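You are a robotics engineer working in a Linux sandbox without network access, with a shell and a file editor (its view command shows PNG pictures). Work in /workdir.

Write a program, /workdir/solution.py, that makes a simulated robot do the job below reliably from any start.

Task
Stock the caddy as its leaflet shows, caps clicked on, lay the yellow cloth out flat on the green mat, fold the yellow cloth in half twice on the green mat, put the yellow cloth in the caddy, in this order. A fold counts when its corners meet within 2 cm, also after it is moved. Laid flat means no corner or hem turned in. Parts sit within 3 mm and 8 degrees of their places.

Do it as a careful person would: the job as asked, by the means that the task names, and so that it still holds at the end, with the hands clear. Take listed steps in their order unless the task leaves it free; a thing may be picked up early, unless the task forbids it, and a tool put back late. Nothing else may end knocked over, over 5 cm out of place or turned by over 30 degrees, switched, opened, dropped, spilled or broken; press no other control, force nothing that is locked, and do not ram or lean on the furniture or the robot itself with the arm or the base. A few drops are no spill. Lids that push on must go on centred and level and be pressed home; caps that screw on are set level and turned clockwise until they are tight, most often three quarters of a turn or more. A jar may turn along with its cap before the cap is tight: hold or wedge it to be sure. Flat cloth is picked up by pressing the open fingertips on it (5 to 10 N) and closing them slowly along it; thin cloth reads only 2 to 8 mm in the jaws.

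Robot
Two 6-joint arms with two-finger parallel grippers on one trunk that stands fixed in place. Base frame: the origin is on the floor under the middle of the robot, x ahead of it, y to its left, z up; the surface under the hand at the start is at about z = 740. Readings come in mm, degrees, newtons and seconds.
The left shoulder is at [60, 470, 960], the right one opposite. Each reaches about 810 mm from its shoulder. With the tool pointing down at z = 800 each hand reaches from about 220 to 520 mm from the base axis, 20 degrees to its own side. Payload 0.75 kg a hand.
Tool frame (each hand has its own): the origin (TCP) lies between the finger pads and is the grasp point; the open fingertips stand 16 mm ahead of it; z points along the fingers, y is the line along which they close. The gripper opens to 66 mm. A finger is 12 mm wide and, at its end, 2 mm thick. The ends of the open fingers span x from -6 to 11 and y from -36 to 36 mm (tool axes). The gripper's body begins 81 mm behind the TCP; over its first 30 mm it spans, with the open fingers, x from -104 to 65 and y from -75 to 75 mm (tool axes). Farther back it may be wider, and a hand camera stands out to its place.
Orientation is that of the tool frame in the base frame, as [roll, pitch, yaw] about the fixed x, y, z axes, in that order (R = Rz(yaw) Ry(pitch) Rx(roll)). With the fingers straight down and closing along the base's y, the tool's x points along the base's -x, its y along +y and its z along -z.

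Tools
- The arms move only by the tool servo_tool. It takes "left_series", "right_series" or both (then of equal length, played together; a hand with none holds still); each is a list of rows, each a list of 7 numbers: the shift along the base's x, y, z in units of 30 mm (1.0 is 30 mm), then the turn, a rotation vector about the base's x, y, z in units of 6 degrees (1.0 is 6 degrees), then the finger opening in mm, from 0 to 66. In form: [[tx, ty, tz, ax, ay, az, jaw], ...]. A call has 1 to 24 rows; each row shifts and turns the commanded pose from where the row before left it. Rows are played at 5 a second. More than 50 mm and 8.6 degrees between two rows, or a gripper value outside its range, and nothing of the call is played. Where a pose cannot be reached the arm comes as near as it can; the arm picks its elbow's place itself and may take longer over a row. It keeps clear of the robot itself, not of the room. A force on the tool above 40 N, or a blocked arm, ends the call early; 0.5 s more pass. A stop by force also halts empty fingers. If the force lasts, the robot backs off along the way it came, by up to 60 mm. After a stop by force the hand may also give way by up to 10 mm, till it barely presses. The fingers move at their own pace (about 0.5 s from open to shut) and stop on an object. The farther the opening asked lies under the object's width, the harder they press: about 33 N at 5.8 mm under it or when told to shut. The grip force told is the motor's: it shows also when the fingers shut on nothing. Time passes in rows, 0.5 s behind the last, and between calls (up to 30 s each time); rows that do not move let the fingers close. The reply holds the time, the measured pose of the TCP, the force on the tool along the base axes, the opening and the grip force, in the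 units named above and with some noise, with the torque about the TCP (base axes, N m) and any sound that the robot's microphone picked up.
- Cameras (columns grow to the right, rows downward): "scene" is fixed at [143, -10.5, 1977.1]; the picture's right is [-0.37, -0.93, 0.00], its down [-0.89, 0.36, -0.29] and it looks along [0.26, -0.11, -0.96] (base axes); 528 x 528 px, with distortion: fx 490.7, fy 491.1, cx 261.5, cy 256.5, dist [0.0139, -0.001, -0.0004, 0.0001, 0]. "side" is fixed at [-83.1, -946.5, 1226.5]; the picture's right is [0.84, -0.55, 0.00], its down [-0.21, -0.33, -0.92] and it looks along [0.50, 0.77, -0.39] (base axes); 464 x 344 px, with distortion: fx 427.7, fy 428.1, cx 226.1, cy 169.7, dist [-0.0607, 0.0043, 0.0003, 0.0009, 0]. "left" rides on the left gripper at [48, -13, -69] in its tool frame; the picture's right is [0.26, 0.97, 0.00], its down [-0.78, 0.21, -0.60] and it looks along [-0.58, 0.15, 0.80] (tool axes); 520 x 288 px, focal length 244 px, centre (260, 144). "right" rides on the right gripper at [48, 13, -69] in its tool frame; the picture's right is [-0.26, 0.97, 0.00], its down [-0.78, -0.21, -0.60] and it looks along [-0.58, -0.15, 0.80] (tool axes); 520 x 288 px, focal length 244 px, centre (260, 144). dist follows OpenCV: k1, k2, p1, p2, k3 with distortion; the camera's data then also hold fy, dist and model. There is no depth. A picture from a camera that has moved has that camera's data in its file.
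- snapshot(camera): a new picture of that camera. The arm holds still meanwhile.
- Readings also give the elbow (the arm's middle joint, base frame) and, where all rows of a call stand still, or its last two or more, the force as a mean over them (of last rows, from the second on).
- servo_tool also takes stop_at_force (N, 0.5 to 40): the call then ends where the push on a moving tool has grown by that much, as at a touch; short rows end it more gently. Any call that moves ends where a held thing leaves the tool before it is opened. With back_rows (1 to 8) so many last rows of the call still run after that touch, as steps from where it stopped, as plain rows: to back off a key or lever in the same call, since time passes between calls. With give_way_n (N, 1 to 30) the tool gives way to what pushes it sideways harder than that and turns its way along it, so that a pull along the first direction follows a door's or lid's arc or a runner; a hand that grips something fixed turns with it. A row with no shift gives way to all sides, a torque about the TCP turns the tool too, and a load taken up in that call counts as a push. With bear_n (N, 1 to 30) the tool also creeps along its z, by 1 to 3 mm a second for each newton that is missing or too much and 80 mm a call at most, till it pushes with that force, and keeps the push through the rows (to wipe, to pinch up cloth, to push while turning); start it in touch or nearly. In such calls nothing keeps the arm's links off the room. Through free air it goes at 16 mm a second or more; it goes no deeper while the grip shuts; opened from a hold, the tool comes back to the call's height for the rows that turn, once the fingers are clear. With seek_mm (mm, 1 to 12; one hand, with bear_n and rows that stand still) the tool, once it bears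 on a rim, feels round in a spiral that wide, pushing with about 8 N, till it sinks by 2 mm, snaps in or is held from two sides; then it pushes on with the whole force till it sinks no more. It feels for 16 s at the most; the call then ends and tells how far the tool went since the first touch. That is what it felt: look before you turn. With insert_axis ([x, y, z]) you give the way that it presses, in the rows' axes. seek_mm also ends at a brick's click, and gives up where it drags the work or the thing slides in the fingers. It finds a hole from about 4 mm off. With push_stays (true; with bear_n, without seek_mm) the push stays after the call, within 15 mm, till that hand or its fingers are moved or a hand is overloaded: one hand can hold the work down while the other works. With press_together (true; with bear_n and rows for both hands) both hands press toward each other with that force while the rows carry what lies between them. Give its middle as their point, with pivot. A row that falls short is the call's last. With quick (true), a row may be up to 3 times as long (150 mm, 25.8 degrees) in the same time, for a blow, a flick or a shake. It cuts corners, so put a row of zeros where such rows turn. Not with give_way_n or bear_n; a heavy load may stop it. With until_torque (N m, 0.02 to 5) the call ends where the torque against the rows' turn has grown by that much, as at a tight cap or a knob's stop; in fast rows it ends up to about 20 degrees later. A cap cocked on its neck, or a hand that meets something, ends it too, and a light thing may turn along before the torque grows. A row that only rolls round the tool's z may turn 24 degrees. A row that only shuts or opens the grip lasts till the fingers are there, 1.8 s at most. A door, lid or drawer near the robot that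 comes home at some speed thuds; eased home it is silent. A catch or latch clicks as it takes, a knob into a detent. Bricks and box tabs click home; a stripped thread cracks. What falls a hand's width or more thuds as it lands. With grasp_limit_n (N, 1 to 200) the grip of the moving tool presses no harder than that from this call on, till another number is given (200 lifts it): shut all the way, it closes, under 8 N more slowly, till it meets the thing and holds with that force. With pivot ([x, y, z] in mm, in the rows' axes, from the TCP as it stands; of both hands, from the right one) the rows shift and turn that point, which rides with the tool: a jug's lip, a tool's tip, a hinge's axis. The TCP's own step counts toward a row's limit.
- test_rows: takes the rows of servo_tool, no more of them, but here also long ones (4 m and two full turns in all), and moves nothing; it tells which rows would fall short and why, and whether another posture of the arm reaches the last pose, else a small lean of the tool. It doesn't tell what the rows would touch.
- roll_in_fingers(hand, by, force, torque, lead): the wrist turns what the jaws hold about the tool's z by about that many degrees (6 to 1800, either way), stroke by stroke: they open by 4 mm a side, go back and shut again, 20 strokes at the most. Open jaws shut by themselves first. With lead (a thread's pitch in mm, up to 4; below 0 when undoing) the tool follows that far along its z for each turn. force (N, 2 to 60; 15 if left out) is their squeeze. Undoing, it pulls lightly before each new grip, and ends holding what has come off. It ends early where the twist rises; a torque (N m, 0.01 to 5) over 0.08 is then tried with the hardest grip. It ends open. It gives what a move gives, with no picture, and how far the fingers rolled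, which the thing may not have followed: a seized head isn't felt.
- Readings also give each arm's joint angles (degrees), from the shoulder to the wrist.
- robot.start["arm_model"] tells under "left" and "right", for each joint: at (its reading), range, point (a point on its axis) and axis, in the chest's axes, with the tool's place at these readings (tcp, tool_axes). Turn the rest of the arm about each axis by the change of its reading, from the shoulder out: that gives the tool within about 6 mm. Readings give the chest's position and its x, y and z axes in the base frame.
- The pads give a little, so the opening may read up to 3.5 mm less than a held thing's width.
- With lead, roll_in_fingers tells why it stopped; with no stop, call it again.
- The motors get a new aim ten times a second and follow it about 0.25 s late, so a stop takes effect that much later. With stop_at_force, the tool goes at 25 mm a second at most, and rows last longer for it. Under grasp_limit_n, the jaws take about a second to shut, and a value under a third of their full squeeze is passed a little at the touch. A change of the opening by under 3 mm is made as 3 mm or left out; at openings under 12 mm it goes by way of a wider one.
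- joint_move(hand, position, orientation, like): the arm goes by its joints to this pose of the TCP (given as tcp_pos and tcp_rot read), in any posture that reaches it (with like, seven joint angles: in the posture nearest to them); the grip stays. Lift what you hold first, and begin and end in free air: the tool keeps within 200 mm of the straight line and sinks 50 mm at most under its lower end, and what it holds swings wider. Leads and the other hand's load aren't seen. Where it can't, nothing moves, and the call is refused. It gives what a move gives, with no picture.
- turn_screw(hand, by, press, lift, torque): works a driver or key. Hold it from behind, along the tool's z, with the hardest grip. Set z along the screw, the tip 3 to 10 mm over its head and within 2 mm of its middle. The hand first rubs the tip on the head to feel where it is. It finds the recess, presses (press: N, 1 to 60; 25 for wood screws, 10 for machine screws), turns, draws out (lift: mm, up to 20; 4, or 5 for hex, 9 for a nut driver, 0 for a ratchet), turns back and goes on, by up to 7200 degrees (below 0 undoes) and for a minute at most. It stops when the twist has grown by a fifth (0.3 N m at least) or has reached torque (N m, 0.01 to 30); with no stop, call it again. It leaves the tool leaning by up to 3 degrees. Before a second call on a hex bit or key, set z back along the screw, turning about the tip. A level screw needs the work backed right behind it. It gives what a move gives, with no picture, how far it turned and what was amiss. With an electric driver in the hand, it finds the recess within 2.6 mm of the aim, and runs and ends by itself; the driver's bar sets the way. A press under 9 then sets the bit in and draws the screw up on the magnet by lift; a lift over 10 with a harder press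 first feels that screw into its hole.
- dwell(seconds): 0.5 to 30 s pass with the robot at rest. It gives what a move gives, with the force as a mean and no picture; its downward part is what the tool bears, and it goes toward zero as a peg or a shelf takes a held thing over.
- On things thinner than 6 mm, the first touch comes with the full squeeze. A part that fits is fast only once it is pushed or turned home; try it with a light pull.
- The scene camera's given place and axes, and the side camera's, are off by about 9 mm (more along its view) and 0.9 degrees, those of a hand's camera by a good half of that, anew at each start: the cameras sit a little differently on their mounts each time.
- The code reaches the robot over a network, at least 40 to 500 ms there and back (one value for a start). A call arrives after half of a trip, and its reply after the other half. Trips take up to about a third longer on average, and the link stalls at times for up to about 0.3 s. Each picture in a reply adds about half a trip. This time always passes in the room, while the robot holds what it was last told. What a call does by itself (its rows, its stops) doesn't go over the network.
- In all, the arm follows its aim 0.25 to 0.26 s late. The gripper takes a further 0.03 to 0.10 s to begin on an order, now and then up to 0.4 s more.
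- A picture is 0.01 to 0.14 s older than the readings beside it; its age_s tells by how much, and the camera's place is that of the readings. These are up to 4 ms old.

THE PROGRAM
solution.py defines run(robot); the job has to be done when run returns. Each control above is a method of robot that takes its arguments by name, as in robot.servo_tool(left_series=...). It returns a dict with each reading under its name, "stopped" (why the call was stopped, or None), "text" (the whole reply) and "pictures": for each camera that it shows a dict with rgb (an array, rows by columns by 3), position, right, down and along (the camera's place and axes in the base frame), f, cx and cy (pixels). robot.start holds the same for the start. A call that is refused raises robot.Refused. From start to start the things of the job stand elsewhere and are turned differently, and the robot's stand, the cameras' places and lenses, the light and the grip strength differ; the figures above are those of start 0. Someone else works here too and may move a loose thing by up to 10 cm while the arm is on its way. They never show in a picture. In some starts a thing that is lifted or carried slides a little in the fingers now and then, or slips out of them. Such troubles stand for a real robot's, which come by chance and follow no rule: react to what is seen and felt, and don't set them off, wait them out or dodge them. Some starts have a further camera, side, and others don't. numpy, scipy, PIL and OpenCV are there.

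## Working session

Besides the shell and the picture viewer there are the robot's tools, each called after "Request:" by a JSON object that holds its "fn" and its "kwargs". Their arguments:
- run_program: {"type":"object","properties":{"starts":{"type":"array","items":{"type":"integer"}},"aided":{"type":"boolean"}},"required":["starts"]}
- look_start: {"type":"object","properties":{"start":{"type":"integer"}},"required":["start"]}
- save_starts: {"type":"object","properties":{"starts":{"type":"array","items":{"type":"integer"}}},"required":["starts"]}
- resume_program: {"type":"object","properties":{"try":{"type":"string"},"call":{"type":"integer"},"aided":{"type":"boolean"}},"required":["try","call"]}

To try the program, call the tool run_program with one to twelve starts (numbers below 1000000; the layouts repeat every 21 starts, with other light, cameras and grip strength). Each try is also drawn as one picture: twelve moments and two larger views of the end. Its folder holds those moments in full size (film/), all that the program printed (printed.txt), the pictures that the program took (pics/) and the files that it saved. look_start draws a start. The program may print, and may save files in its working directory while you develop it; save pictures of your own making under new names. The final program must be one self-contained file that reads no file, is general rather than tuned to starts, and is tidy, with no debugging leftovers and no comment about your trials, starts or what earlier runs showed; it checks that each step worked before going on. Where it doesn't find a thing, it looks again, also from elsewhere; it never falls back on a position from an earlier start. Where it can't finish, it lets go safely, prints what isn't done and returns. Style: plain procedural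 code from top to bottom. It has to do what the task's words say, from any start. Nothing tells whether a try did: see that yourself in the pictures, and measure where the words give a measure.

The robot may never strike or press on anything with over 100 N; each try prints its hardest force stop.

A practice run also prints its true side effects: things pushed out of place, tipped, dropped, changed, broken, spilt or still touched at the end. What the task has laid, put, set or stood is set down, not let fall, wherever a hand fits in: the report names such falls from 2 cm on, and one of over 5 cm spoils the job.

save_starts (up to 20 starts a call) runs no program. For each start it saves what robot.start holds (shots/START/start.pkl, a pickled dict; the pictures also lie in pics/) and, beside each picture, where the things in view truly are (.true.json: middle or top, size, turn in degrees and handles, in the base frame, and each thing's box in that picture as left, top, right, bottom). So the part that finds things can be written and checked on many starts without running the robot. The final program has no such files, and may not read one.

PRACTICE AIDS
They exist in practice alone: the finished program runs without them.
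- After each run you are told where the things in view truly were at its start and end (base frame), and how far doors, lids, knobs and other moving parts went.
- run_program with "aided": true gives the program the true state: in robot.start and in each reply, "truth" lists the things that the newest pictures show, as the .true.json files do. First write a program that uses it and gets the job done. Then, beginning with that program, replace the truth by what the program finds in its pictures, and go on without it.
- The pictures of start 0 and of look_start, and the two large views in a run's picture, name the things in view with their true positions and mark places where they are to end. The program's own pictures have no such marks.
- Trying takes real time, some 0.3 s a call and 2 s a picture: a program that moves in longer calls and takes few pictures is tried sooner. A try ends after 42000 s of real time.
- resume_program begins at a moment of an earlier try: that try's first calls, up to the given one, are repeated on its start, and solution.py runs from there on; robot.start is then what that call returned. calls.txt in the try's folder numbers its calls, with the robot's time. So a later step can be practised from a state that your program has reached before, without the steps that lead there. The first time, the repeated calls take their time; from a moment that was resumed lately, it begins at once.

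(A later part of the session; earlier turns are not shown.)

```bash
cd /workdir && cp sol_069.py solution.py && for k in 127 128 129 130 131 132 133 134 135 137 138; do echo "== $k"; grep -v "is in its place" runs/069_start$k/printed.txt; done; cat src/fold.py
```

```text
== 127
The cloth lies flat, with its corners within 4 mm of a square's.
Fold 1 lies flush; its edges are straight within 5 mm.
Fold 2 lies flush; its edges are straight within 9 mm.
The top corner shows 9 mm within the pad's outline; 20 mm will do from there.
The top corner shows 11 mm within the pad's outline; 28 mm will do from there.
Fold 2 lies flush; its edges are straight within 6 mm.
The top corner shows 10 mm within the pad's outline; 20 mm will do from there.
The top corner shows 12 mm within the pad's outline; 28 mm will do from there.
The caddy is stocked, and the cloth lies folded in it.
== 128
The cloth lies flat, with its corners within 6 mm of a square's.
Fold 1 lies flush; its edges are straight within 6 mm.
Fold 2 is askew; its edges are straight within 13 mm.
The cloth is laid out anew.
The cloth lies flat, with its corners within 6 mm of a square's.
Fold 1 is askew; its edges are straight within 10 mm.
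The cloth is laid out anew.
The cloth lies flat, with its corners within 7 mm of a square's.
Fold 1 lies flush; its edges are straight within 6 mm.
Fold 2 lies flush; its edges are straight within 6 mm.
The top corner shows 7 mm within the pad's outline; 22 mm will do from there.
The top corner shows 12 mm within the pad's outline; 31 mm will do from there.
Fold 2 lies flush; its edges are straight within 6 mm.
The top corner shows 8 mm within the pad's outline; 22 mm will do from there.
The top corner shows 9 mm within the pad's outline; 32 mm will do from there.
The caddy is stocked, and the cloth lies folded in it.
== 129
The cloth lies flat, with its corners within 6 mm of a square's.
Fold 1 lies flush; its edges are straight within 7 mm.
Fold 2 lies flush; its edges are straight within 8 mm.
The top corner shows 11 mm within the pad's outline; 20 mm will do from there.
The top corner shows 13 mm within the pad's outline; 28 mm will do from there.
Fold 2 lies flush; its edges are straight within 6 mm.
The top corner shows 11 mm within the pad's outline; 20 mm will do from there.
The top corner shows 14 mm within the pad's outline; 28 mm will do from there.
The caddy is stocked, and the cloth lies folded in it.
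== 130
The cloth lies flat, with its corners within 4 mm of a square's.
Fold 1 lies flush; its edges are straight within 4 mm.
Fold 1 lies flush; its edges are straight within 4 mm.
Fold 2 lies flush; its edges are straight within 8 mm.
The top corner shows 2 mm within the pad's outline; 20 mm will do from there.
The top corner shows 2 mm within the pad's outline; 28 mm will do from there.
Fold 2 lies flush; its edges are straight within 7 mm.
The top corner shows 9 mm within the pad's outline; 20 mm will do from there.
The top corner shows 11 mm within the pad's outline; 28 mm will do from there.
The caddy is stocked, and the cloth lies folded in it.
== 131
The cloth lies flat, with its corners within 7 mm of a square's.
Fold 1 is askew; its edges are straight within 6 mm.
The cloth is laid out anew.
The cloth lies flat, with its corners within 6 mm of a square's.
Fold 1 lies flush; its edges are straight within 4 mm.
Fold 2 lies flush; its edges are straight within 8 mm.
The top corner shows 11 mm within the pad's outline; 21 mm will do from there.
The top corner shows 13 mm within the pad's outline; 29 mm will do from there.
Fold 2 lies flush; its edges are straight within 5 mm.
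The top corner shows 9 mm within the pad's outline; 21 mm will do from there.
The top corner shows 11 mm within the pad's outline; 29 mm will do from there.
The caddy is stocked, and the cloth lies folded in it.
== 132
The cloth lies flat, with its corners within 4 mm of a square's.
Fold 1 lies flush; its edges are straight within 5 mm.
Fold 1 lies flush; its edges are straight within 4 mm.
Fold 1 is askew; its edges are straight within 20 mm.
The cloth is laid out anew.
The cloth lies flat, with its corners within 7 mm of a square's.
Fold 1 lies flush; its edges are straight within 5 mm.
Fold 2 is askew; its edges are straight within 15 mm.
The cloth is laid out anew.
The cloth lies flat, with its corners within 6 mm of a square's.
Fold 1 lies flush; its edges are straight within 5 mm.
Fold 2 lies flush; its edges are straight within 8 mm.
The top corner shows 17 mm within the pad's outline; 21 mm will do from there.
The top corner shows 19 mm within the pad's outline; 29 mm will do from there.
Fold 2 lies flush; its edges are straight within 10 mm.
The top corner shows 32 mm within the pad's outline; 21 mm will do from there.
The cloth is laid out anew.
The cloth lies flat, with its corners within 5 mm of a square's.
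Fold 1 lies flush; its edges are straight within 5 mm.
Fold 2 is askew; its edges are straight within 9 mm.
The cloth is laid out anew.
The cloth lies flat, with its corners within 8 mm of a square's.
Fold 1 is askew; its edges are straight within 11 mm.
The cloth is laid out anew.
Not finished: the cloth could not be laid out flat. Not done: cloth.
== 133
The cloth lies flat, with its corners within 4 mm of a square's.
Fold 1 lies flush; its edges are straight within 4 mm.
Fold 2 is askew; its edges are straight within 36 mm.
The cloth is laid out anew.
The cloth lies flat, with its corners within 7 mm of a square's.
Fold 1 lies flush; its edges are straight within 5 mm.
Fold 2 lies flush; its edges are straight within 6 mm.
The top corner shows 62 mm within the pad's outline; 21 mm will do from there.
The cloth is laid out anew.
The cloth lies flat, with its corners within 4 mm of a square's.
Fold 1 lies flush; its edges are straight within 6 mm.
Fold 2 is askew; its edges are straight within 16 mm.
The cloth is laid out anew.
The cloth lies flat, with its corners within 5 mm of a square's.
Fold 1 lies flush; its edges are straight within 5 mm.
Fold 1 lies flush; its edges are straight within 5 mm.
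Fold 2 lies flush; its edges are straight within 9 mm.
The top corner shows 17 mm within the pad's outline; 22 mm will do from there.
The top corner shows 18 mm within the pad's outline; 32 mm will do from there.
Fold 2 lies flush; its edges are straight within 5 mm.
The top corner shows 16 mm within the pad's outline; 22 mm will do from there.
The top corner shows 20 mm within the pad's outline; 32 mm will do from there.
The caddy is stocked, and the cloth lies folded in it.
== 134
The cloth lies flat, with its corners within 4 mm of a square's.
Fold 1 lies flush; its edges are straight within 5 mm.
Fold 2 lies flush; its edges are straight within 6 mm.
The top corner shows 11 mm within the pad's outline; 20 mm will do from there.
The top corner shows 11 mm within the pad's outline; 28 mm will do from there.
Fold 2 lies flush; its edges are straight within 6 mm.
The top corner shows 10 mm within the pad's outline; 20 mm will do from there.
The top corner shows 14 mm within the pad's outline; 28 mm will do from there.
The caddy is stocked, and the cloth lies folded in it.
== 135
The cloth lies flat, with its corners within 6 mm of a square's.
Fold 1 lies flush; its edges are straight within 6 mm.
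Fold 2 is askew; its edges are straight within 8 mm.
The cloth is laid out anew.
The cloth lies flat, with its corners within 7 mm of a square's.
Fold 1 lies flush; its edges are straight within 6 mm.
Fold 2 lies flush; its edges are straight within 10 mm.
The top corner shows 13 mm within the pad's outline; 20 mm will do from there.
The top corner shows 15 mm within the pad's outline; 28 mm will do from there.
Fold 2 lies flush; its edges are straight within 9 mm.
The top corner shows 12 mm within the pad's outline; 21 mm will do from there.
The top corner shows 15 mm within the pad's outline; 28 mm will do from there.
The caddy is stocked, and the cloth lies folded in it.
== 137
The cloth lies flat, with its corners within 8 mm of a square's.
Fold 1 is askew; its edges are straight within 12 mm.
The cloth is laid out anew.
The cloth lies flat, with its corners within 8 mm of a square's.
Fold 1 lies flush; its edges are straight within 6 mm.
Fold 2 is askew; its edges are straight within 7 mm.
The cloth is laid out anew.
The cloth lies flat, with its corners within 8 mm of a square's.
Fold 1 lies flush; its edges are straight within 7 mm.
Fold 2 lies flush; its edges are straight within 5 mm.
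The top corner shows 5 mm within the pad's outline; 21 mm will do from there.
The top corner shows 6 mm within the pad's outline; 30 mm will do from there.
Fold 2 lies flush; its edges are straight within 5 mm.
The top corner shows 9 mm within the pad's outline; 21 mm will do from there.
The top corner shows 22 mm within the pad's outline; 31 mm will do from there.
The caddy is stocked, and the cloth lies folded in it.
== 138
The cloth lies flat, with its corners within 6 mm of a square's.
Fold 1 lies flush; its edges are straight within 5 mm.
Fold 2 is askew; its edges are straight within 8 mm.
The cloth is laid out anew.
The cloth lies flat, with its corners within 4 mm of a square's.
Fold 1 lies flush; its edges are straight within 5 mm.
Fold 2 lies flush; its edges are straight within 8 mm.
The top corner shows 10 mm within the pad's outline; 21 mm will do from there.
The top corner shows 10 mm within the pad's outline; 30 mm will do from there.
Fold 2 lies flush; its edges are straight within 6 mm.
The top corner shows 9 mm within the pad's outline; 21 mm will do from there.
The top corner shows 13 mm within the pad's outline; 30 mm will do from there.
The caddy is stocked, and the cloth lies folded in it.

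# ---------------------------------------------------------------- spreading the cloth

PATIENCE = 3800.0  # seconds after which nothing is begun anew


def elapsed():
    return S["reading"]["time"] - S["robot"].start["time"]


def leeway():
    """How many mm more of a flaw are put up with as the time runs out."""
    return np.interp(elapsed() / PATIENCE, (0.3, 0.88, 1), (0, 2.5, 16))


def top_grips(hand, depth, tip, margin):
    """Pinches near a tip with both fingers well on the cloth, which take its top layer: cost, azimuth and pose of each."""
    places, grips = tip + grid(*[np.arange(-99, 100, 3)] * 2, 0), []
    for azimuth in radial(hand, tip) + np.arange(-120, 121, 15):
        ends = [side * PINCH_OPENING / 2 * towards(azimuth + 90) for side in (-1, 1)]
        costs = np.linalg.norm(places - tip, axis=1) + sum(4 * np.maximum(0, margin - depth(places + end)) for end in ends)
        for lean in range(0, 41, 10):
            pose = tip_pose(places[costs.argmin()], azimuth, lean)
            grips.append((effort(hand, pose) + lean / 4 + (costs.min() - 45) / 3, azimuth, pose))
    return [grip for grip in grips if grip[0] < 100]


def tip_costs(outline):
    """The outline's tips: index, cost, and how nearly each lies at a place that was held last (0 to 1)."""
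    return [(i, cost + 25 * (outline[i, 0] < S["front"] + 6),
             max((ramp(np.linalg.norm((outline[i] - place)[:2]), 105, 75) for place in S["held"]), default=0))
            for i, cost in tips_of(outline)]


def likely_hems(outline, area):
    """Pairs of tips, the likeliest ends of a hem first: cost and both indices.

    On a cloth that is nearly open, a short side is a hem with a fold across it, and holding that would keep the fold."""
    tips, pairs, per_mm_short = tip_costs(outline), [], 0.15 + 0.65 * ramp(area, 0.62, 0.72)
    for a, cost_a, stale_a in tips:
        for b, cost_b, stale_b in tips:
            line = outline[b] - outline[a]
            length = np.linalg.norm(line)
            if 165 < length < SIDE + 18:
                off = np.cross(np.roll(outline, -a, 0)[:(b - a) % len(outline)] - outline[a], line)[:, 2] / length
                unlike_hem = min(0.7 * off.max() - 0.15 * off.min(), 60) + per_mm_short * abs(SIDE - length)
                (least, corner), (most, _) = sorted([(cost_a, a), (cost_b, b)])
                halving = unit(outline[corner - 20] + outline[(corner + 20) % len(outline)] - 2 * outline[corner])
                diagonal = ramp(abs(halving @ line) / length, 0.88, 0.96) * ramp(least, 35, 20)
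                pairs.append((unlike_hem + 1.4 * least + 0.6 * most + 40 * diagonal
                              + 60 * stale_a * stale_b + 14 * (stale_a + stale_b), a, b))
    return sorted(pairs)


def best_pair(chart, margin):
    """Poses for both hands at the likeliest ends of a hem that they can reach, or None."""
    outline, depth, known, lowest, best = outline_of(chart), depth_map(chart), {}, 260, None
    for cost, *ends in likely_hems(outline, area_of(chart))[:10]:
        for left, right in (ends, ends[::-1]):
            along = unit(outline[right] - outline[left])
            if cost < lowest and along[1] < 0.35:
                options = []
                for (hand, side), i in zip(LEFTWARD.items(), (left, right)):
                    if (hand, i) not in known:
                        known[hand, i] = top_grips(hand, depth, outline[i], margin)
                    options.append([(grip_cost + abs(wrap(azimuth - heading(side * along))) / 6, pose)
                                    for grip_cost, azimuth, pose in known[hand, i]])
                choices = [(cost + 0.4 * (a[0] + b[0]), {"left": a[1], "right": b[1]}) for a in options[0] for b in options[1]]
                lowest, best = next((choice for choice in sorted(choices, key=lambda choice: choice[0])
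                                     if choice[0] < lowest and keep_apart(choice[1])), (lowest, best))
    dbg("  hem", round(lowest), best is not None)
    return best


def best_tip(chart):
    """The pose for the one hand that best takes a tip of the cloth."""
    outline, depth = outline_of(chart), depth_map(chart)
    options = [(cost + 30 * stale + 0.7 * grip_cost + 60 * (hand == "right"), {hand: pose})
               for i, cost, stale in tip_costs(outline) for hand in HANDS
               for grip_cost, _, pose in top_grips(hand, depth, outline[i], 18)]
    if not options:
        raise Stuck("the cloth lies out of reach")
    return min(options, key=lambda option: option[0])[1]


def take_tips(poses):
    """Pinches the cloth at these poses, once more with a hand that has missed it. True if all hold it."""
    if not touch_down(poses, 6):
        return False
    close_on_cloth(poses)
    for hand, pose in poses.items():
        if not holds(hand):
            let_go([hand], PINCH_OPENING + 8, 5)
            pinch({hand: pose}, 8)
    return all(holds(hand) for hand in poses)


def trail_out(hand):
    """Lifts the cloth by the tip that one hand holds and trails it out on the mat beside the caddy. True if it did."""
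    tip, R = tip_of(hand), tool_pose(hand)[1]
    start = on_mat(112, max(165, -80 - S["caddy"][1]))
    if hand == "left":
        path = [place for place, _ in trail(start + 352 * towards(81), towards(81), 320)]
    else:
        path = [start + [60, 85, 220], start + [30, 135, 35]]
    poses = [carried(hand, place, tool_frame(radial(hand, place), 0)) for place in path]
    if not (go(hand, carried(hand, tip + 70 * UP, R), carried(hand, at(tip, TABLE + 220), R), *poses, step=32) and holds(hand)):
< truncated lines 274-438 >
...aced = np.abs(middle - on_mat(185, 300)).max() < 75 and to_caddy(corners)[:, 1].min() > CADDY_HIGH[1] + 8
        square = placed and shortfall < 9 + slack and out_of_square(corners) < 20 + allowance
        sharp = max(flaw, gap) < 7.5 + allowance
        flat = square and sharp and sides_of(tips).min() > SIDE - 11 - slack
        if flat and ironed:
            print(f"The cloth lies flat, with its corners within {gap:.0f} mm of a square's.")
            return corners, views
        if elapsed() > 1.05 * PATIENCE:
            break
        near_misses += area > 0.94
        spread_out = area > 0.9 and shortfall < 12 and (strokes or S["laid"] is None or flat)
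        can_smooth = S["laid"] is not None and shortfall < 80 and gap < 45 and area > (0.7, 0.88, 0.88, 2)[strokes]
        if spread_out and gap > 11 and done.count("rub") < 2 + (gap > 22) and not ironed:
            rub_corner(outline, corners[gaps.argmax()], middle)
            done.append("rub")
        elif spread_out and gap < 24 and ironed < 1 + (gap < 11 and not (sharp and can_smooth)):
            for i in np.flatnonzero((gaps > 5.5) | (np.arange(4) == np.argmax(corners @ towards(135)))):
                iron_corner(outline, corners[i], middle)
            done.append("iron")
        elif can_smooth and (sharp or not (square and ironed)):
            smooth(np.where(gaps[:, None] > 24, tips, corners), S["laid"] * (-1)**strokes)
            done.append("smooth")
        elif over_caddy(middle):
            take_out_of_caddy(middle, attempt)
        else:
            misses = 0 if area > 0.58 else misses + 1
            chart = chart if area > 0.78 else cloth_chart(views, middle, HEAPED)
            one_handed = area < 0.4 and not S["held"] or misses % 7 == 6
            lift_and_lay(views, middle, chart, one_handed, "rub" in done and gap > 11)
            done = []
    raise Stuck("the cloth could not be laid out flat")


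# ---------------------------------------------------------------- folding the cloth and putting it away

END_OPENING, SCOOP_OPENING = 56.0, 36.0


def side_of(corners, azimuth):
    """The middle of the side that faces an azimuth, and the direction from there into the cloth."""
    middles = (corners + np.roll(corners, -1, 0)) / 2
    i = np.argmax(middles @ towards(azimuth))
    return middles[i], unit(middles[i - 2] - middles[i])


def into_caddy(view):
    """The view with the caddy's walls left out, and with its pale floor standing in for the mat."""
    feet = from_caddy(np.array([[-1, -1, 0], [1, -1, 0], [1, 1, 0], [-1, 1, 0]]) * (CADDY_HIGH - 2))
    walls = [np.vstack([ends, ends + CADDY_HIGH[2] * UP]) for ends in np.stack([feet, np.roll(feet, 1, 0)], 1)]
    return dict(blanked(view, walls, 2), maps={"mat": colour_map(view, "pale")})


def overshoot(corners):
    """How far the second fold, if it has just been made, has carried the upper corners past the lower ones."""
    if "lower corner" not in S:
        return 0
    corner, along = S.pop("lower corner")
    return (corners[np.linalg.norm(corners - corner, axis=1).argmin()] - corner) @ along


def top_layer_lag(corners, slope):
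    """Looks down a slope at the pad's loose corners. Returns how far the top one shows within the layers under it.

    The top layer is the plain surface that ends at the pad's outline or at the shadow under its own hem."""
    i, steps = np.argmax(corners @ towards(45)), np.arange(-110, 20.0)
    corner, axes = corners[i] + 12 * UP, [unit(corners[i] - corners[i - k]) for k in (1, 3)]
    view = peer_at(corner - 18 * sum(axes), [0, -1, -slope])
    pixels = project(view, corner + steps[:, None, None] * axes[0] + steps[:, None] * axes[1])
    cloth = sample(colour_map(view, "cloth"), pixels) > 0.4
    shade = np.log(ndimage.gaussian_filter(sample(view["rgb"][..., :2].mean(2), pixels), 0.8) + 5)
    plain = ndimage.binary_opening(cloth & (ndimage.grey_closing(shade, 9) - shade < 0.06), np.ones((9, 9)))
    if not plain.any():
        return np.inf
    top, all_layers = np.argwhere(largest_patch(plain)), np.argwhere(cloth)
    tip = top[top.sum(1).argmax()]
    dbg("  lag", all_layers[(all_layers > tip - 25).all(1)].max(0) - tip)
    return np.linalg.norm(all_layers[(all_layers > tip - 25).all(1)].max(0) - tip)


def corners_meet(corners, allowance):
    """Checks the pad's loose corners from high up, and then from lower down, where a corner that stands up shows."""
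    for slope, limit in ((2, 20.5 + allowance), (1, 28 + 3 * allowance)):
        lag = top_layer_lag(corners, slope)
        report("LAG%d" % slope)
        print(f"The top corner shows {lag:.0f} mm within the pad's outline; {limit:.0f} mm will do from there.")
        if lag > limit:
            return False
    return True


def see_folded(folds):
    """Looks at the cloth. Returns its corners and the views if it lies folded so many times with its edges flush."""
    views, middle = find_cloth()
    height = 2 + 4 * folds
    if over_caddy(middle):
        views, height = [into_caddy(view) for view in views], height + TRAY_MIDDLE[2]
    corners, flaw = rectangle_of(outline_of(cloth_chart(views, middle, (height,))))
    sides = np.sort(sides_of(corners)) - SIDE / np.array([2, 2, folds, folds])
    if folds == 1:
        excess = flaw - 7.8, -8 - sides.min(), sides[1] - 9, sides[3] - 14
    else:
        excess = flaw - 14, -13 - sides.min(), sides.max() - 16, overshoot(corners) - 13.5
    report("FOLD%d" % folds); dbg("  area", 0, "flaw", round(flaw, 1), sides_of(corners).round(), corners[:, :2].round().tolist(), np.round(excess))
    flush = max(excess) < leeway()
    print(f"Fold {folds} {'lies flush' if flush else 'is askew'}; its edges are straight within {flaw:.0f} mm.")
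    return (corners, views) if flush else None


def ready(poses, opening, corners, views):
    """Brings these hands over their poses. True if they have got there and the cloth still lies where it was seen."""
    swing({hand: PARKED[hand] for hand in HANDS if hand not in poses})
    return hover(poses, opening) and not has_moved(views, corners.mean(0), poses)


def fold_first(corners, views):
    """Pinches the middles of both side hems, so that the halves hang together, and lays them down. True if laid."""
    poses = {}
    for hand, side in LEFTWARD.items():
        edge, inward = side_of(corners, 90 * side)
        place = edge + 14 * inward + 0.7 * towards(0)
        poses[hand] = tip_pose(place, heading(inward), stance(hand, [place], heading(inward), GRIPPER)[1])
    if not ready(poses, PINCH_OPENING, corners, views):
        return False
    if not pinch(poses):
        let_go(HANDS)
        return False
    line, yaw, half = held_line()
    end = at([S["front"] + 48, max(0.4 * S["front"] + 16, S["caddy"][1] + 290)], TABLE)
    way = [line_poses(place, 0, half + 1, {hand: turn([0, -tilt, 0]) @ LEVEL_HOLD[hand] for hand in HANDS})
           for place, tilt in trail(end, towards(180), 125, 20, 70)]
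    level = {hand: turn(yaw * UP) @ LEVEL_HOLD[hand] for hand in HANDS}
    laid = (carry([line_poses(line + height * UP, yaw, half + 1, level) for height in (80, 165)] + way[:1], 24)
            and carry(way[1:], 20) and all(holds(hand) for hand in HANDS))
    shots()
    if laid:
        S["held"] = [tip_of(hand) for hand in HANDS]
        let_go(HANDS)
    else:
        set_down(HANDS)
    return laid


def end_grip(end, along):
    """For the left hand's pinch across the middle of the strip's end: its cost, its lean and its pose.

    The inner finger stands on the cloth, and a slight tilt brings the outer one down on the mat."""
    across = np.cross(along, UP)
    place = end + 18 * along + 6 * across
    cost, lean = min((lean + effort("left", tip_pose(place, heading(across), lean)), lean) for lean in range(0, 36, 5))
    p, R = tip_pose(place + 2 * UP, heading(across), lean)
    return cost, lean, pose_with(FINGERTIP, p + R @ FINGERTIP, turn(4.5 * across) @ R)


def take_end(pose, along):
    """Pins both layers with the inner finger and sweeps their hems up against it with the outer one. True if they are held."""
    if touch_down({"left": pose}, 2):
        shift_with_fingers("left", 20 * along - UP, np.arange(SHUT, END_OPENING - 3, 4)[::-1], grasp_limit_n=200)
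        still(["left"], [SHUT] * 2)
        dbg("pinch", [("left", tip_of("left"), reading("left", "gripper_width"))])
    if not holds("left"):
        let_go(["left"])
    return holds("left")


def pat(corner, inward):
    """Presses the hems beside a corner of the pad together with the left hand's open fingertips."""
    poses = {"left": tip_pose(corner + 14 * inward + 47 * np.cross(UP, -inward) + 4 * UP, heading(inward), 0)}
    if hover(poses, OPEN):
        touch_down(poses, 6)
    lift_off(poses)


def fold_second(corners, views):
    """Takes the strip's right end by both hems and turns it over onto the left end. True if turned."""
    (end, along), far = side_of(corners, -90), side_of(corners, 90)[0]
    across = np.cross(along, UP)
    cost, lean, pose = end_grip(end, along)
    if cost > 150 or not ready({"left": pose}, END_OPENING, corners, views) or not take_end(pose, along):
        return False
    start = at(tip_of("left"), TABLE)
    goal = far - 26.5 * along + ((start - end) @ across + 4) * across
    report("pinched"); dbg("  lean", lean, "tip", (start - end).round(1), "end", end.round(), "far", far.round())
    # Too much lean would bring the tilted hand in line with the forearm, where the wrist cannot follow.
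    arc = [carried("left", start + share * (goal - start) + height * UP,
                   turn(-tilt * across) @ turn(max(0, lean - 8) * min(1, 3 * share) * along) @ pose[1])
           for share, height, tilt in ((0.08, 40, 10), (0.28, 72, 25), (0.5, 80, 40), (0.72, 66, 50), (0.9, 38, 50),
                                       (1, 20, 50))]
    bared = np.array([end + a * along + b * across for a in range(10, 46, 5) for b in range(-55, 56, 10)])
    both = go("left", *arc[:3], step=18) and holds("left") and shows_cloth(bared) < 0.15
    report("mid"); dbg("  left behind", shows_cloth(bared))
    if not (both and go("left", *arc[3:], step=18) and go("left", arc[-1]) and holds("left")):
        dbg("fold: back")
        go("left", *arc[2::-1], shifted(pose, 14 * UP), step=18)
        let_go(["left"])
        return False
    shots(); report("over"); dbg("  tip", tip_of("left"), tip_of("left") - goal)
    shift_with_fingers("left", -20 * tool_pose("left")[1][:, 1], (11, 21, 31, 41))
    go("left", shifted(tool_pose("left"), 55 * along), step=12)
    lift_off(["left"])
    shots(); report("open")
    S["lower corner"], S["held"] = (max(corners, key=lambda corner: corner @ (across + along)), along), []
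    pat(S["lower corner"][0], -along)
    return True


def tilted(azimuth, tilt):
    """Fingers one above the other, tilted from straight down towards an azimuth, with the motor to the right of it."""
    return turn(tilt * towards(azimuth - 90)) @ tool_frame(azimuth - 90, 0)


def scoop(corners, views):
    """Slips the right hand's lower finger just under the folded edge and takes all four layers. True if it holds them."""
    edge, inward = side_of(corners, -90)
    lower = FINGERTIP + [0, -SCOOP_OPENING / 2, 0]
    S["askew"] = min(range(0, -33, -8), key=lambda by: -by / 3 + effort(
        "right", pose_with(lower, edge + 12 * inward, tilted(heading(inward) + by, 50))))
    R = tilted(heading(inward) + S["askew"], 50)
    poses = {"right": pose_with(lower, edge - 10 * inward, R)}
    p = poses["right"][0]
    dbg("  scoop", S["askew"], strain("right", shifted(poses["right"], 20 * inward)), wrist_span("right", poses["right"]), clearance(GRIPPER @ R.T + p))
    if clearance(GRIPPER @ R.T + p) < 4 or not ready(poses, SCOOP_OPENING, corners, views):
        return False
    for bite in (6.5, 11) if touch_down(poses, 3) else ():
        for _ in range(2):
            p, R = tool_pose("right")
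            go("right", (p + (edge + bite * inward - p - R @ lower) * [1, 1, 0], R), step=8, push=-0.5 * UP)
        dbg("  scooped", tool_pose("right")[0] + tool_pose("right")[1] @ lower - edge)
        if close_on_cloth(poses) and reading("right", "gripper_width") > 3.1:
            return True
        still(poses, np.linspace(12, SCOOP_OPENING, 4))
    let_go(poses)
    return False


def draw_into_caddy(views):
    """Trails the held pad over the caddy's wall and lays it on the floor inside. True if it was held to the end."""
    caddy, score = search_caddy(views[0], S["caddy"], 120)
    dbg("  caddy", caddy - S["caddy"], round(score, 2))
    if score > 0.7 and np.linalg.norm((caddy - S["caddy"])[:2]) > 14:
        S["caddy"] = caddy
    tip, azimuth = tip_of("right"), S["caddy"][2] + 90
    stations = [(tip - 25 * towards(azimuth) + 20 * UP, 50)] + [
        (from_caddy(np.array([TRAY_MIDDLE[0], y, height])), tilt)
        for y, height, tilt in ((min(to_caddy(tip)[1] - 110, 150), 72, 48), (10, 72, 42), (-25, 58, 36), (-52, 38, 30),
                                (-64, 24, 30))]
    way = [carried("right", place, turn(-10 * towards(azimuth) * (i > 1)) @ tilted(azimuth + S["askew"], tilt))
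           for i, (place, tilt) in enumerate(stations)]
    done = go("right", *way[:2], step=20) and go("right", *way[2:], step=16) and holds("right")
    shots(); report("laid"); dbg("  tip", to_caddy(tip_of("right")))
    if done:
        let_go(["right"], 24)
    else:
        set_down(["right"])
    return done


def lies_in_caddy(corners):
    return (np.abs(to_caddy(corners) - TRAY_MIDDLE)[:, :2] < TRAY_HALF + 5).all()


def put_in_caddy(corners, views):
    return lies_in_caddy(corners) or scoop(corners, views) and draw_into_caddy(views)


def again_until(step, seen, look_again):
    """Tries a step on the cloth as it was seen, and while it fails, on the cloth as it is seen anew. True if it worked."""
    for _ in range(3):
        if not seen or step(*seen):
            return bool(seen)
        seen = look_again()
    return False


def see_pad():
    """As `see_folded` for the twice folded cloth, whose corners must also meet."""
    seen = see_folded(2)
    return seen if seen and corners_meet(seen[0], min(leeway(), 2) if lies_in_caddy(seen[0]) else leeway()) else None


def lies_neatly_in_caddy():
    seen = see_pad()
    return bool(seen) and lies_in_caddy(seen[0])


def stow_cloth():
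    """Lays the cloth flat, folds it twice and puts it in the caddy; begins anew if a fold turns out askew."""
    while not (again_until(fold_first, spread_cloth(), spread_cloth)
               and again_until(fold_second, see_folded(1), lambda: see_folded(1))
               and again_until(put_in_caddy, see_pad(), see_pad)
               and lies_neatly_in_caddy()):
        if elapsed() > 0.93 * PATIENCE:
            raise Stuck("the cloth could not be folded with its corners meeting and put in the caddy")
        print("The cloth is laid out anew.")
```

```bash
cd /workdir && cat src/cloth.py
```

```text
# ---------------------------------------------------------------- seeing the cloth

SIDE = 294.0
CELL = 1.5
HEAPED, FLAT = (2, 12, 24, 36), (2,)  # the heights at which the cloth is looked for


def learn_scene():
    """Puts the scene camera right on the caddy, and finds the mat's front edge with it."""
    raw = overview()
    fits = [fitted_to_caddy(view, (6, 4, 2.5)) for view in aimed_at_caddy(raw, 2.5, 3)]
    view = max(fits, key=lambda fit: len(fit[1][0]))[0]
    S["model"]["scene"] = np.r_[turn_vector(raw["R"].T @ view["R"]), raw["R"].T @ (view["t"] - raw["t"])]
    learn_colour_cast("scene", [view])
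    xs, ys = S["caddy"][0] + np.arange(-330, -140), S["caddy"][1] + np.arange(-100, 400, 20)
    places = np.dstack([*np.meshgrid(xs, ys), np.full((len(ys), len(xs)), TABLE)])
    mat = ndimage.minimum_filter1d(sample(mat_colour(view), project(view, places)) > 0.5, 9)
    S["front"] = np.percentile([xs[row.argmax()] - 4 for row in mat if row.any()], 30)
    dbg("scene", S["model"]["scene"], [len(f[1][0]) for f in fits], S["front"], S["caddy"])


def on_mat(depth, aside):
    """The place on the mat so far behind its front edge and so far left of the caddy's middle."""
    return np.array([S["front"] + depth, S["caddy"][1] + aside, TABLE])


def over_mat(places):
    return (np.abs(places - on_mat(300, 240))[..., :2] < (300, 430)).all(-1)


def largest_patch(cells):
    labels = ndimage.label(cells)[0]
    return labels == 1 + np.argmax(np.bincount(labels.ravel(), minlength=2)[1:])


def cloth_chart(views, middle, heights, reach=330):
    """The table seen from above round a place: which cells hold the cloth, and where the first cell lies.

    A cell holds it if, at one of the heights, no view shows the mat there and one shows cloth; two must higher up.
    So does a cell that is hidden from view and has cloth round it."""
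    steps = np.arange(-reach, reach, CELL)
    places = np.dstack([*np.meshgrid(middle[0] + steps, middle[1] + steps), np.full((len(steps),) * 2, TABLE)])
    maps = [np.dstack([(1 + colour_map(view, colour)) * view["free"] for colour in ("cloth", "mat")]).astype(np.float32)
            for view in views]
    cloth = 0
    for height in heights:
        seen = np.sort([cv2.remap(both, project(view, places + height * UP).astype(np.float32), None, cv2.INTER_LINEAR) - 1
                        for view, both in zip(views, maps)], 0)[-2:]
        agreed = seen[-1 if height == heights[0] else 0, ..., 0]
        cloth = np.maximum(cloth, np.minimum(agreed, 1 - seen[-1, ..., 1]))
    cells = largest_patch(ndimage.binary_closing((cloth > 0.35) & over_mat(places), iterations=2))
    if cells.any() and len(heights) == 1:
        hull = cv2.fillConvexPoly(np.zeros(cells.shape, np.uint8), cv2.convexHull(np.argwhere(cells.T).astype(np.int32)), 1)
        cells = largest_patch(cells | (hull > 0) & (seen[0, ..., 0] < 0) & (seen[-1].max(-1) < 0.35))
    return ndimage.binary_fill_holes(cells), places[0, 0]


def off_caddy(places):
    """How far places lie outside the caddy, seen from above."""
    return (np.abs(to_caddy(places)) - CADDY_HIGH)[..., :2].max(-1)


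def depth_map(chart):
    """A function that tells how far points lie inside that part of the cloth's outline which is clear of the caddy."""
    depth = CELL * (ndimage.distance_transform_edt(chart[0]) - ndimage.distance_transform_edt(~chart[0]))
    return lambda points: np.minimum(sample(depth, (points - chart[1])[..., :2] / CELL, -99.0), off_caddy(points) - 12)


def area_of(chart):
    """The cloth's outline as a share of its whole area."""
    return chart[0].sum() * (CELL / SIDE)**2


def middle_of(chart):
    return chart[1] + CELL * at(ndimage.center_of_mass(chart[0])[::-1], 0)


def outline_of(chart):
    """Points 2 mm apart round the cloth, anticlockwise."""
    contour = max(cv2.findContours(chart[0].astype(np.uint8), cv2.RETR_EXTERNAL, cv2.CHAIN_APPROX_NONE)[0], key=len)
    smoothed = ndimage.gaussian_filter1d(contour[::-1, 0] + 0.0, 1, axis=0, mode="wrap")
    points = chart[1] + CELL * np.c_[smoothed, np.zeros(len(contour))]
    way = np.r_[0, np.cumsum(np.linalg.norm(np.diff(points, axis=0), axis=1))]
    return np.column_stack([np.interp(np.arange(0, way[-1], 2), way, column) for column in points.T])


def tips_of(outline):
    """The outline's points that stick out: index, and how unlike a clean corner each is."""
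    def arms(reach):
        return [(np.roll(outline, k, 0) - outline) / np.linalg.norm(np.roll(outline, k, 0) - outline, axis=1)[:, None]
                for k in (-reach, reach)]

    angles = [np.degrees(np.arctan2(np.cross(a, b)[:, 2], (a * b).sum(1))) % 360 for a, b in map(arms, (7, 14, 26))]
    sharpness = (angles[0] + angles[1]) / 2
    found = np.flatnonzero((sharpness == ndimage.minimum_filter1d(sharpness, 25, mode="wrap")) & (sharpness < 166))
    return [(i, np.mean([max(angle[i] - 97, 0.6 * (87 - angle[i]), 0) for angle in angles])) for i in found]


def rectangle_of(outline):
    """The corners, anticlockwise, of the four straight sides that fit an outline, and how far each lies off it."""
    corners = np.c_[cv2.boxPoints(cv2.minAreaRect(outline[:, :2].astype(np.float32))), np.full(4, TABLE)]
    corners = corners[np.argsort([heading(corner - corners.mean(0)) for corner in corners])]
    for width in (25, 8):
        lines = []
        for a, b in zip(corners, np.roll(corners, -1, 0)):
            share, off = (outline - a) @ (b - a) / np.sum((b - a)**2), np.cross(unit(b - a), outline - a)[:, 2]
            near = (np.abs(share - 0.5) < 0.44) & (np.abs(off) < width)
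            slope, start = np.polyfit(share[near], off[near], 1) if near.sum() > 15 else (0, 0)
            ends = [[*(end + by * np.cross(UP, unit(b - a)))[:2], 1] for end, by in ((a, start), (b, start + slope))]
            lines.append(np.cross(*ends))
        meets = np.cross(np.roll(lines, 1, 0), lines)
        corners = np.c_[meets[:, :2] / meets[:, 2:], np.full(4, TABLE)]
    rim = np.vstack([np.linspace(a, b, 60, endpoint=False) for a, b in zip(corners, np.roll(corners, -1, 0))])
    gaps = np.linalg.norm(rim[:, None] - outline, axis=2)
    return corners, max(gaps.min(1).max(), gaps.min(0).max())


def sides_of(corners):
    return np.linalg.norm(np.roll(corners, -1, 0) - corners, axis=1)


def overlook(hand, middle):
    """The cost and pose for a hand's camera to have the whole cloth in view between the fingers, from its own side."""
    camera, options = camera_in_tool(hand), []
    for azimuth in range(26, 111, 14):
        for lean in range(-8, 21, 7):
            for distance in (400, 450, 500):
                R = tool_frame(-azimuth * LEFTWARD[hand], lean)
                aim = middle - R @ [30, 24 * LEFTWARD[hand], 0]
                pose = pose_with(camera["t"] + distance * camera["R"][:, 2], aim, R)
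                options.append((strain(hand, pose) + abs(azimuth - 82) / 5 + abs(lean) / 3 + abs(distance - 480) / 12, pose))
    return min(options, key=lambda option: option[0])


def find_cloth():
    """Looks at the cloth with the scene camera and the hands' cameras. Returns the views and its middle."""
    views = [overview()]
    for search in (None, on_mat(200, 300), on_mat(170, 0), on_mat(200, 560)):
        if search is not None:
            hand = "left" if search[1] > S["caddy"][1] + 100 else "right"
            swing({other: PARKED[other] for other in HANDS if other != hand})
            views = [look_from(hand, overlook(hand, search)[1]), look("scene")]
        chart = cloth_chart(views, on_mat(250, 270), (10,), 520)
        for last in (False, True):
            if area_of(chart) > 0.05:
                aimed = middle_of(chart)
                options = {hand: overlook(hand, aimed) for hand in HANDS}
                hands = [hand for hand in HANDS if options[hand][0] < 150]
                swing({hand: options[hand][1] if hand in hands else PARKED[hand] for hand in HANDS}, OPEN)
                views += [look(hand) for hand in hands]
                chart = cloth_chart(views, aimed, (10,))
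                if area_of(chart) > 0.05 and (last or np.linalg.norm(middle_of(chart) - aimed) < 14):
                    return views, middle_of(chart)
    raise Stuck("the cloth is nowhere to be seen")


def shows_cloth(places):
    """The share of these places at which the scene camera sees the cloth."""
    view = look("scene")
    return sample(colour_map(view, "cloth"), project(view, places)).mean()


def has_moved(views, middle, hands):
    """True if these hands' cameras now see bare mat where the views showed the cloth."""
    before = ndimage.binary_erosion(cloth_chart(views, middle, HEAPED)[0], iterations=7)
    now = cloth_chart(views + [look(hand) for hand in hands], middle, HEAPED)[0]
    dbg("lost", round((before & ~now).sum() * CELL**2))
    return (before & ~now).sum() * CELL**2 > 400


# ---------------------------------------------------------------- handling the cloth

FINGERTIP = np.array([5.0, 0, TIP])
PINCH_OPENING = 46.0
SHUT = 1.0  # the opening asked for on cloth: a harder squeeze would crease it
GRIPPER, SHUT_GRIPPER = (np.vstack(gripper_pieces(opening)) for opening in (PINCH_OPENING, 9))
LEVEL_HOLD = {hand: tool_frame(-87 * side, 6) for hand, side in LEFTWARD.items()}  # for an edge held from left to right


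def tip_pose(place, azimuth, lean):
    """The pose that puts the lowest part of the fingers' ends at a place."""
    return pose_with(FINGERTIP + [np.clip(lean / 3, -5, 5), 0, 0], place, tool_frame(azimuth, lean))


def tip_of(hand):
    p, R = tool_pose(hand)
    return p + R @ FINGERTIP


def holds(hand):
    return SHUT + 0.6 < reading(hand, "gripper_width") < 25


def effort(hand, pose, gripper=GRIPPER):
    """How awkward a pose is for an arm, and how near the stocked caddy: 0 when easy, over 100 when out of the question."""
    cost = strain(hand, pose) + 6 * max(0, joints_at(hand, pose)[1] - 63)
    return cost if cost > 100 else cost + 12 * max(0, 10 - clearance(gripper @ pose[1].T + pose[0]))


def stance(hand, places, azimuth, gripper=SHUT_GRIPPER):
    """How awkward it is to have the fingertips at these places with this azimuth, and the best lean for it."""
    return min((lean / 4 + max(effort(hand, tip_pose(place, azimuth, lean), gripper) for place in places), lean)
               for lean in range(0, 41, 5))


def peer_at(target, direction):
    """A close look at a place, as nearly along a direction as an arm can manage."""
    options = []
    for hand, azimuth, lean, distance in product(HANDS, range(-45, 61, 15), range(-35, 36, 7), (200, 240, 290, 350)):
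        camera, R = camera_in_tool(hand), tool_frame(heading(direction) + azimuth, lean)
        pose = pose_with(camera["t"] + distance * camera["R"][:, 2], target, R)
        off_line = np.linalg.norm(R @ camera["R"][:, 2] - unit(direction))
        options.append((70 * off_line + distance / 8 + effort(hand, pose), hand, pose))
    _, hand, pose = min(options, key=lambda option: option[0])
    dbg("  peer", hand, round(_), pose[0].round(), (pose[1] @ camera_in_tool(hand)["R"][:, 2]).round(1))
    swing({other: PARKED[other] for other in HANDS if other != hand})
    swing({hand: shifted(pose, 40 * UP)}, OPEN)
    go(hand, pose, rest=1)
    view = look(hand)
    lift_off([hand], 40)
    return view


def gap_between(*poses):
    """The least distance between two grippers at these poses."""
    return cdist(*[GRIPPER[::3] @ R.T + p for p, R in poses]).min()


def keep_apart(poses):
    return gap_between(*poses.values()) > 45


def hover(poses, opening):
    """Brings hands over these poses, one after the other if they would pass too near. True if they have got there."""
    goals = {hand: shifted(pose, 110 * UP) for hand, pose in poses.items()}
    if len(goals) == 2:
        lefts, rights = ([chain(hand, q)[2] for q in np.linspace(true_joints(hand), joints_at(hand, goals[hand]), 13)]
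                         for hand in HANDS)
        gaps = np.array([[gap_between(left, right) for right in rights] for left in lefts])
        if gaps.diagonal().min() < 35:
            first = "left" if min(*gaps[:, 0], *gaps[-1]) > min(*gaps[0], *gaps[:, -1]) else "right"
            dbg("one by one", first)
            swing({first: goals[first]}, opening)
    return swing(goals, opening)


def touch_down(poses, force):
    """Brings the fingertips down on the cloth and has them bear on it. False if something was in the way."""
    return all(follow({hand: [shifted(pose, height * UP)] for hand, pose in poses.items()}, step=26)
               for height in (28, 10, 1)) and press(poses, force)


def lift_off(hands, by=110):
    follow({hand: [shifted(tool_pose(hand), by * UP)] for hand in hands}, step=30)


def close_on_cloth(hands):
    """Closes the fingers slowly and gently. True if all these hands then hold something."""
    jaws = np.arange(SHUT, max(S["jaw"][hand] for hand in hands) - 3, 4)[::-1]
    send({hand: np.array([[*(-0.004 * UP), 0, 0, 0, jaw] for jaw in jaws]) for hand in hands}, grasp_limit_n=12)
    still(hands, [SHUT] * 2)
    dbg("pinch", [(h, tip_of(h), reading(h, "gripper_width")) for h in hands])
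    return all(holds(hand) for hand in hands)


def pinch(poses, force=7):
    """Presses the open fingertips on the cloth at these poses and closes them along it. True if all hold it."""
    return touch_down(poses, force) and close_on_cloth(poses)


def shift_with_fingers(hand, shift, jaws, **options):
    """Shifts the tool evenly, keeping its push, while the fingers go through these openings."""
    pose, q = tool_pose(hand), true_joints(hand)
    shares = np.linspace(0, 1, len(jaws) + 1)[1:]
    rows = rows_for(hand, [joints_at(hand, shifted(pose, share * shift), q) for share in shares], S["push"][hand])
    rows[:, 6], S["jaw"][hand] = jaws, jaws[-1]
    send({hand: rows}, **options)


def let_go(hands, opening=34, rise=110):
    """Opens the fingers and draws them back along their own line."""
    still(hands, np.linspace(12, opening, 4))
    follow({hand: [shifted(tool_pose(hand), -25 * tool_pose(hand)[1][:, 2])] for hand in hands}, step=14)
    lift_off(hands, rise)


def slide(strokes, force=6):
    """Presses shut fingertips on the cloth and draws it along. A stroke is a list of places for a hand."""
    starts = {}
    for hand, stroke in strokes.items():
        (cost, lean), azimuth = min((stance(hand, stroke, radial(hand, stroke[0]) + by), radial(hand, stroke[0]) + by)
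                                    for by in (0, 25, -25, 50, -50))
        if cost < 150:
            starts[hand] = tip_pose(stroke[0], azimuth, lean)
    if starts and hover(starts, 0):
        if touch_down(starts, force):
            follow({hand: [shifted(tool_pose(hand), place - strokes[hand][0]) for place in strokes[hand][1:]]
                    for hand in starts}, step=8, push=-force * UP)
            dbg("slid", [(h, tip_of(h) - strokes[h][-1]) for h in starts])
        lift_off(starts)


def held_line():
    """The middle of the line between both hands' fingertips, the yaw square to it, and half its length."""
    left, right = tip_of("left"), tip_of("right")
    return (left + right) / 2, wrap(heading(left - right) - 90), np.linalg.norm(left - right) / 2


def stretch():
    """Draws the hands apart until the cloth between them holds them back."""
    for step in range(16):
        _, yaw, before = held_line()
        done = follow({hand: [shifted(tool_pose(hand), 7 * side * towards(yaw + 90))] for hand, side in LEFTWARD.items()})
        half = held_line()[2]
        if not done or step and half - before < 4.5 or half > 0.62 * SIDE:
            break
    dbg("stretched", step, round(2 * half))


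def carried(hand, place, R):
    """A pose with the fingertips at a place, tipped away from the shoulder as far as the arm's reach asks."""
    across = np.cross(towards(radial(hand, place)), UP)
    for by in range(0, 60, 2):
        pose = pose_with(FINGERTIP, place, turn(by * across) @ R)
        if wrist_span(hand, pose) < 578:
            break
    return pose


def line_poses(middle, yaw, half, frames=LEVEL_HOLD):
    """Poses for both hands at the ends of a line (middle, yaw square to it, half length), tipped clear of each other."""
    for by in range(0, 46, 3):
        poses = {hand: carried(hand, middle + side * half * towards(yaw + 90), turn(-side * by * towards(yaw)) @ frames[hand])
                 for hand, side in LEFTWARD.items()}
        if keep_apart(poses):
            break
    return poses


def carry(stations, step=28):
    """Leads both hands through stations, each of which has a pose for either."""
    return follow({hand: [station[hand] for station in stations] for hand in HANDS}, step=step)


def trail(end, direction, length, tilt=0, run_up=0):
    """The way, with the fingers' tilt, that lays down what hangs so far from the fingertips and ends at a place.

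    Over the run-up only the hem touches and is drawn along."""
    return [(end - back * direction + height * UP, share * tilt) for back, height, share in (
        (1.1 * length + run_up, length + 25, 0), (1.08 * length + run_up, length, 0), (0.88 * length, 0.82 * length, 0.3),
        (0.45 * length, 0.34 * length + 8, 0.8), (0.18 * length, 0.1 * length + 16, 1), (0, 20, 1))]


def set_down(hands):
    """Lowers whatever these hands hold of the cloth onto the mat, and lets go."""
    height = min(tip_of(hand)[2] for hand in hands) - TABLE
    if height > 35 and len(hands) == 2:
        for drop in np.linspace(height - 35, 0, 8):
            poses = {hand: shifted(tool_pose(hand), -drop * UP) for hand in hands}
            if min(clearance(GRIPPER @ R.T + p) for p, R in poses.values()) > 10:
                break
        carry([poses])
    elif height > 35 and holds(*hands):
        hand, = hands
        goal = on_mat(150, 280 + 70 * LEFTWARD[hand])
        frame = tool_frame(radial(hand, goal), 0)
        go(hand, *[carried(hand, goal + z * UP, frame) for z in (max(height, 150), 35)], step=28)
    let_go(hands)
    swing({hand: PARKED[hand] for hand in hands}, OPEN)
```

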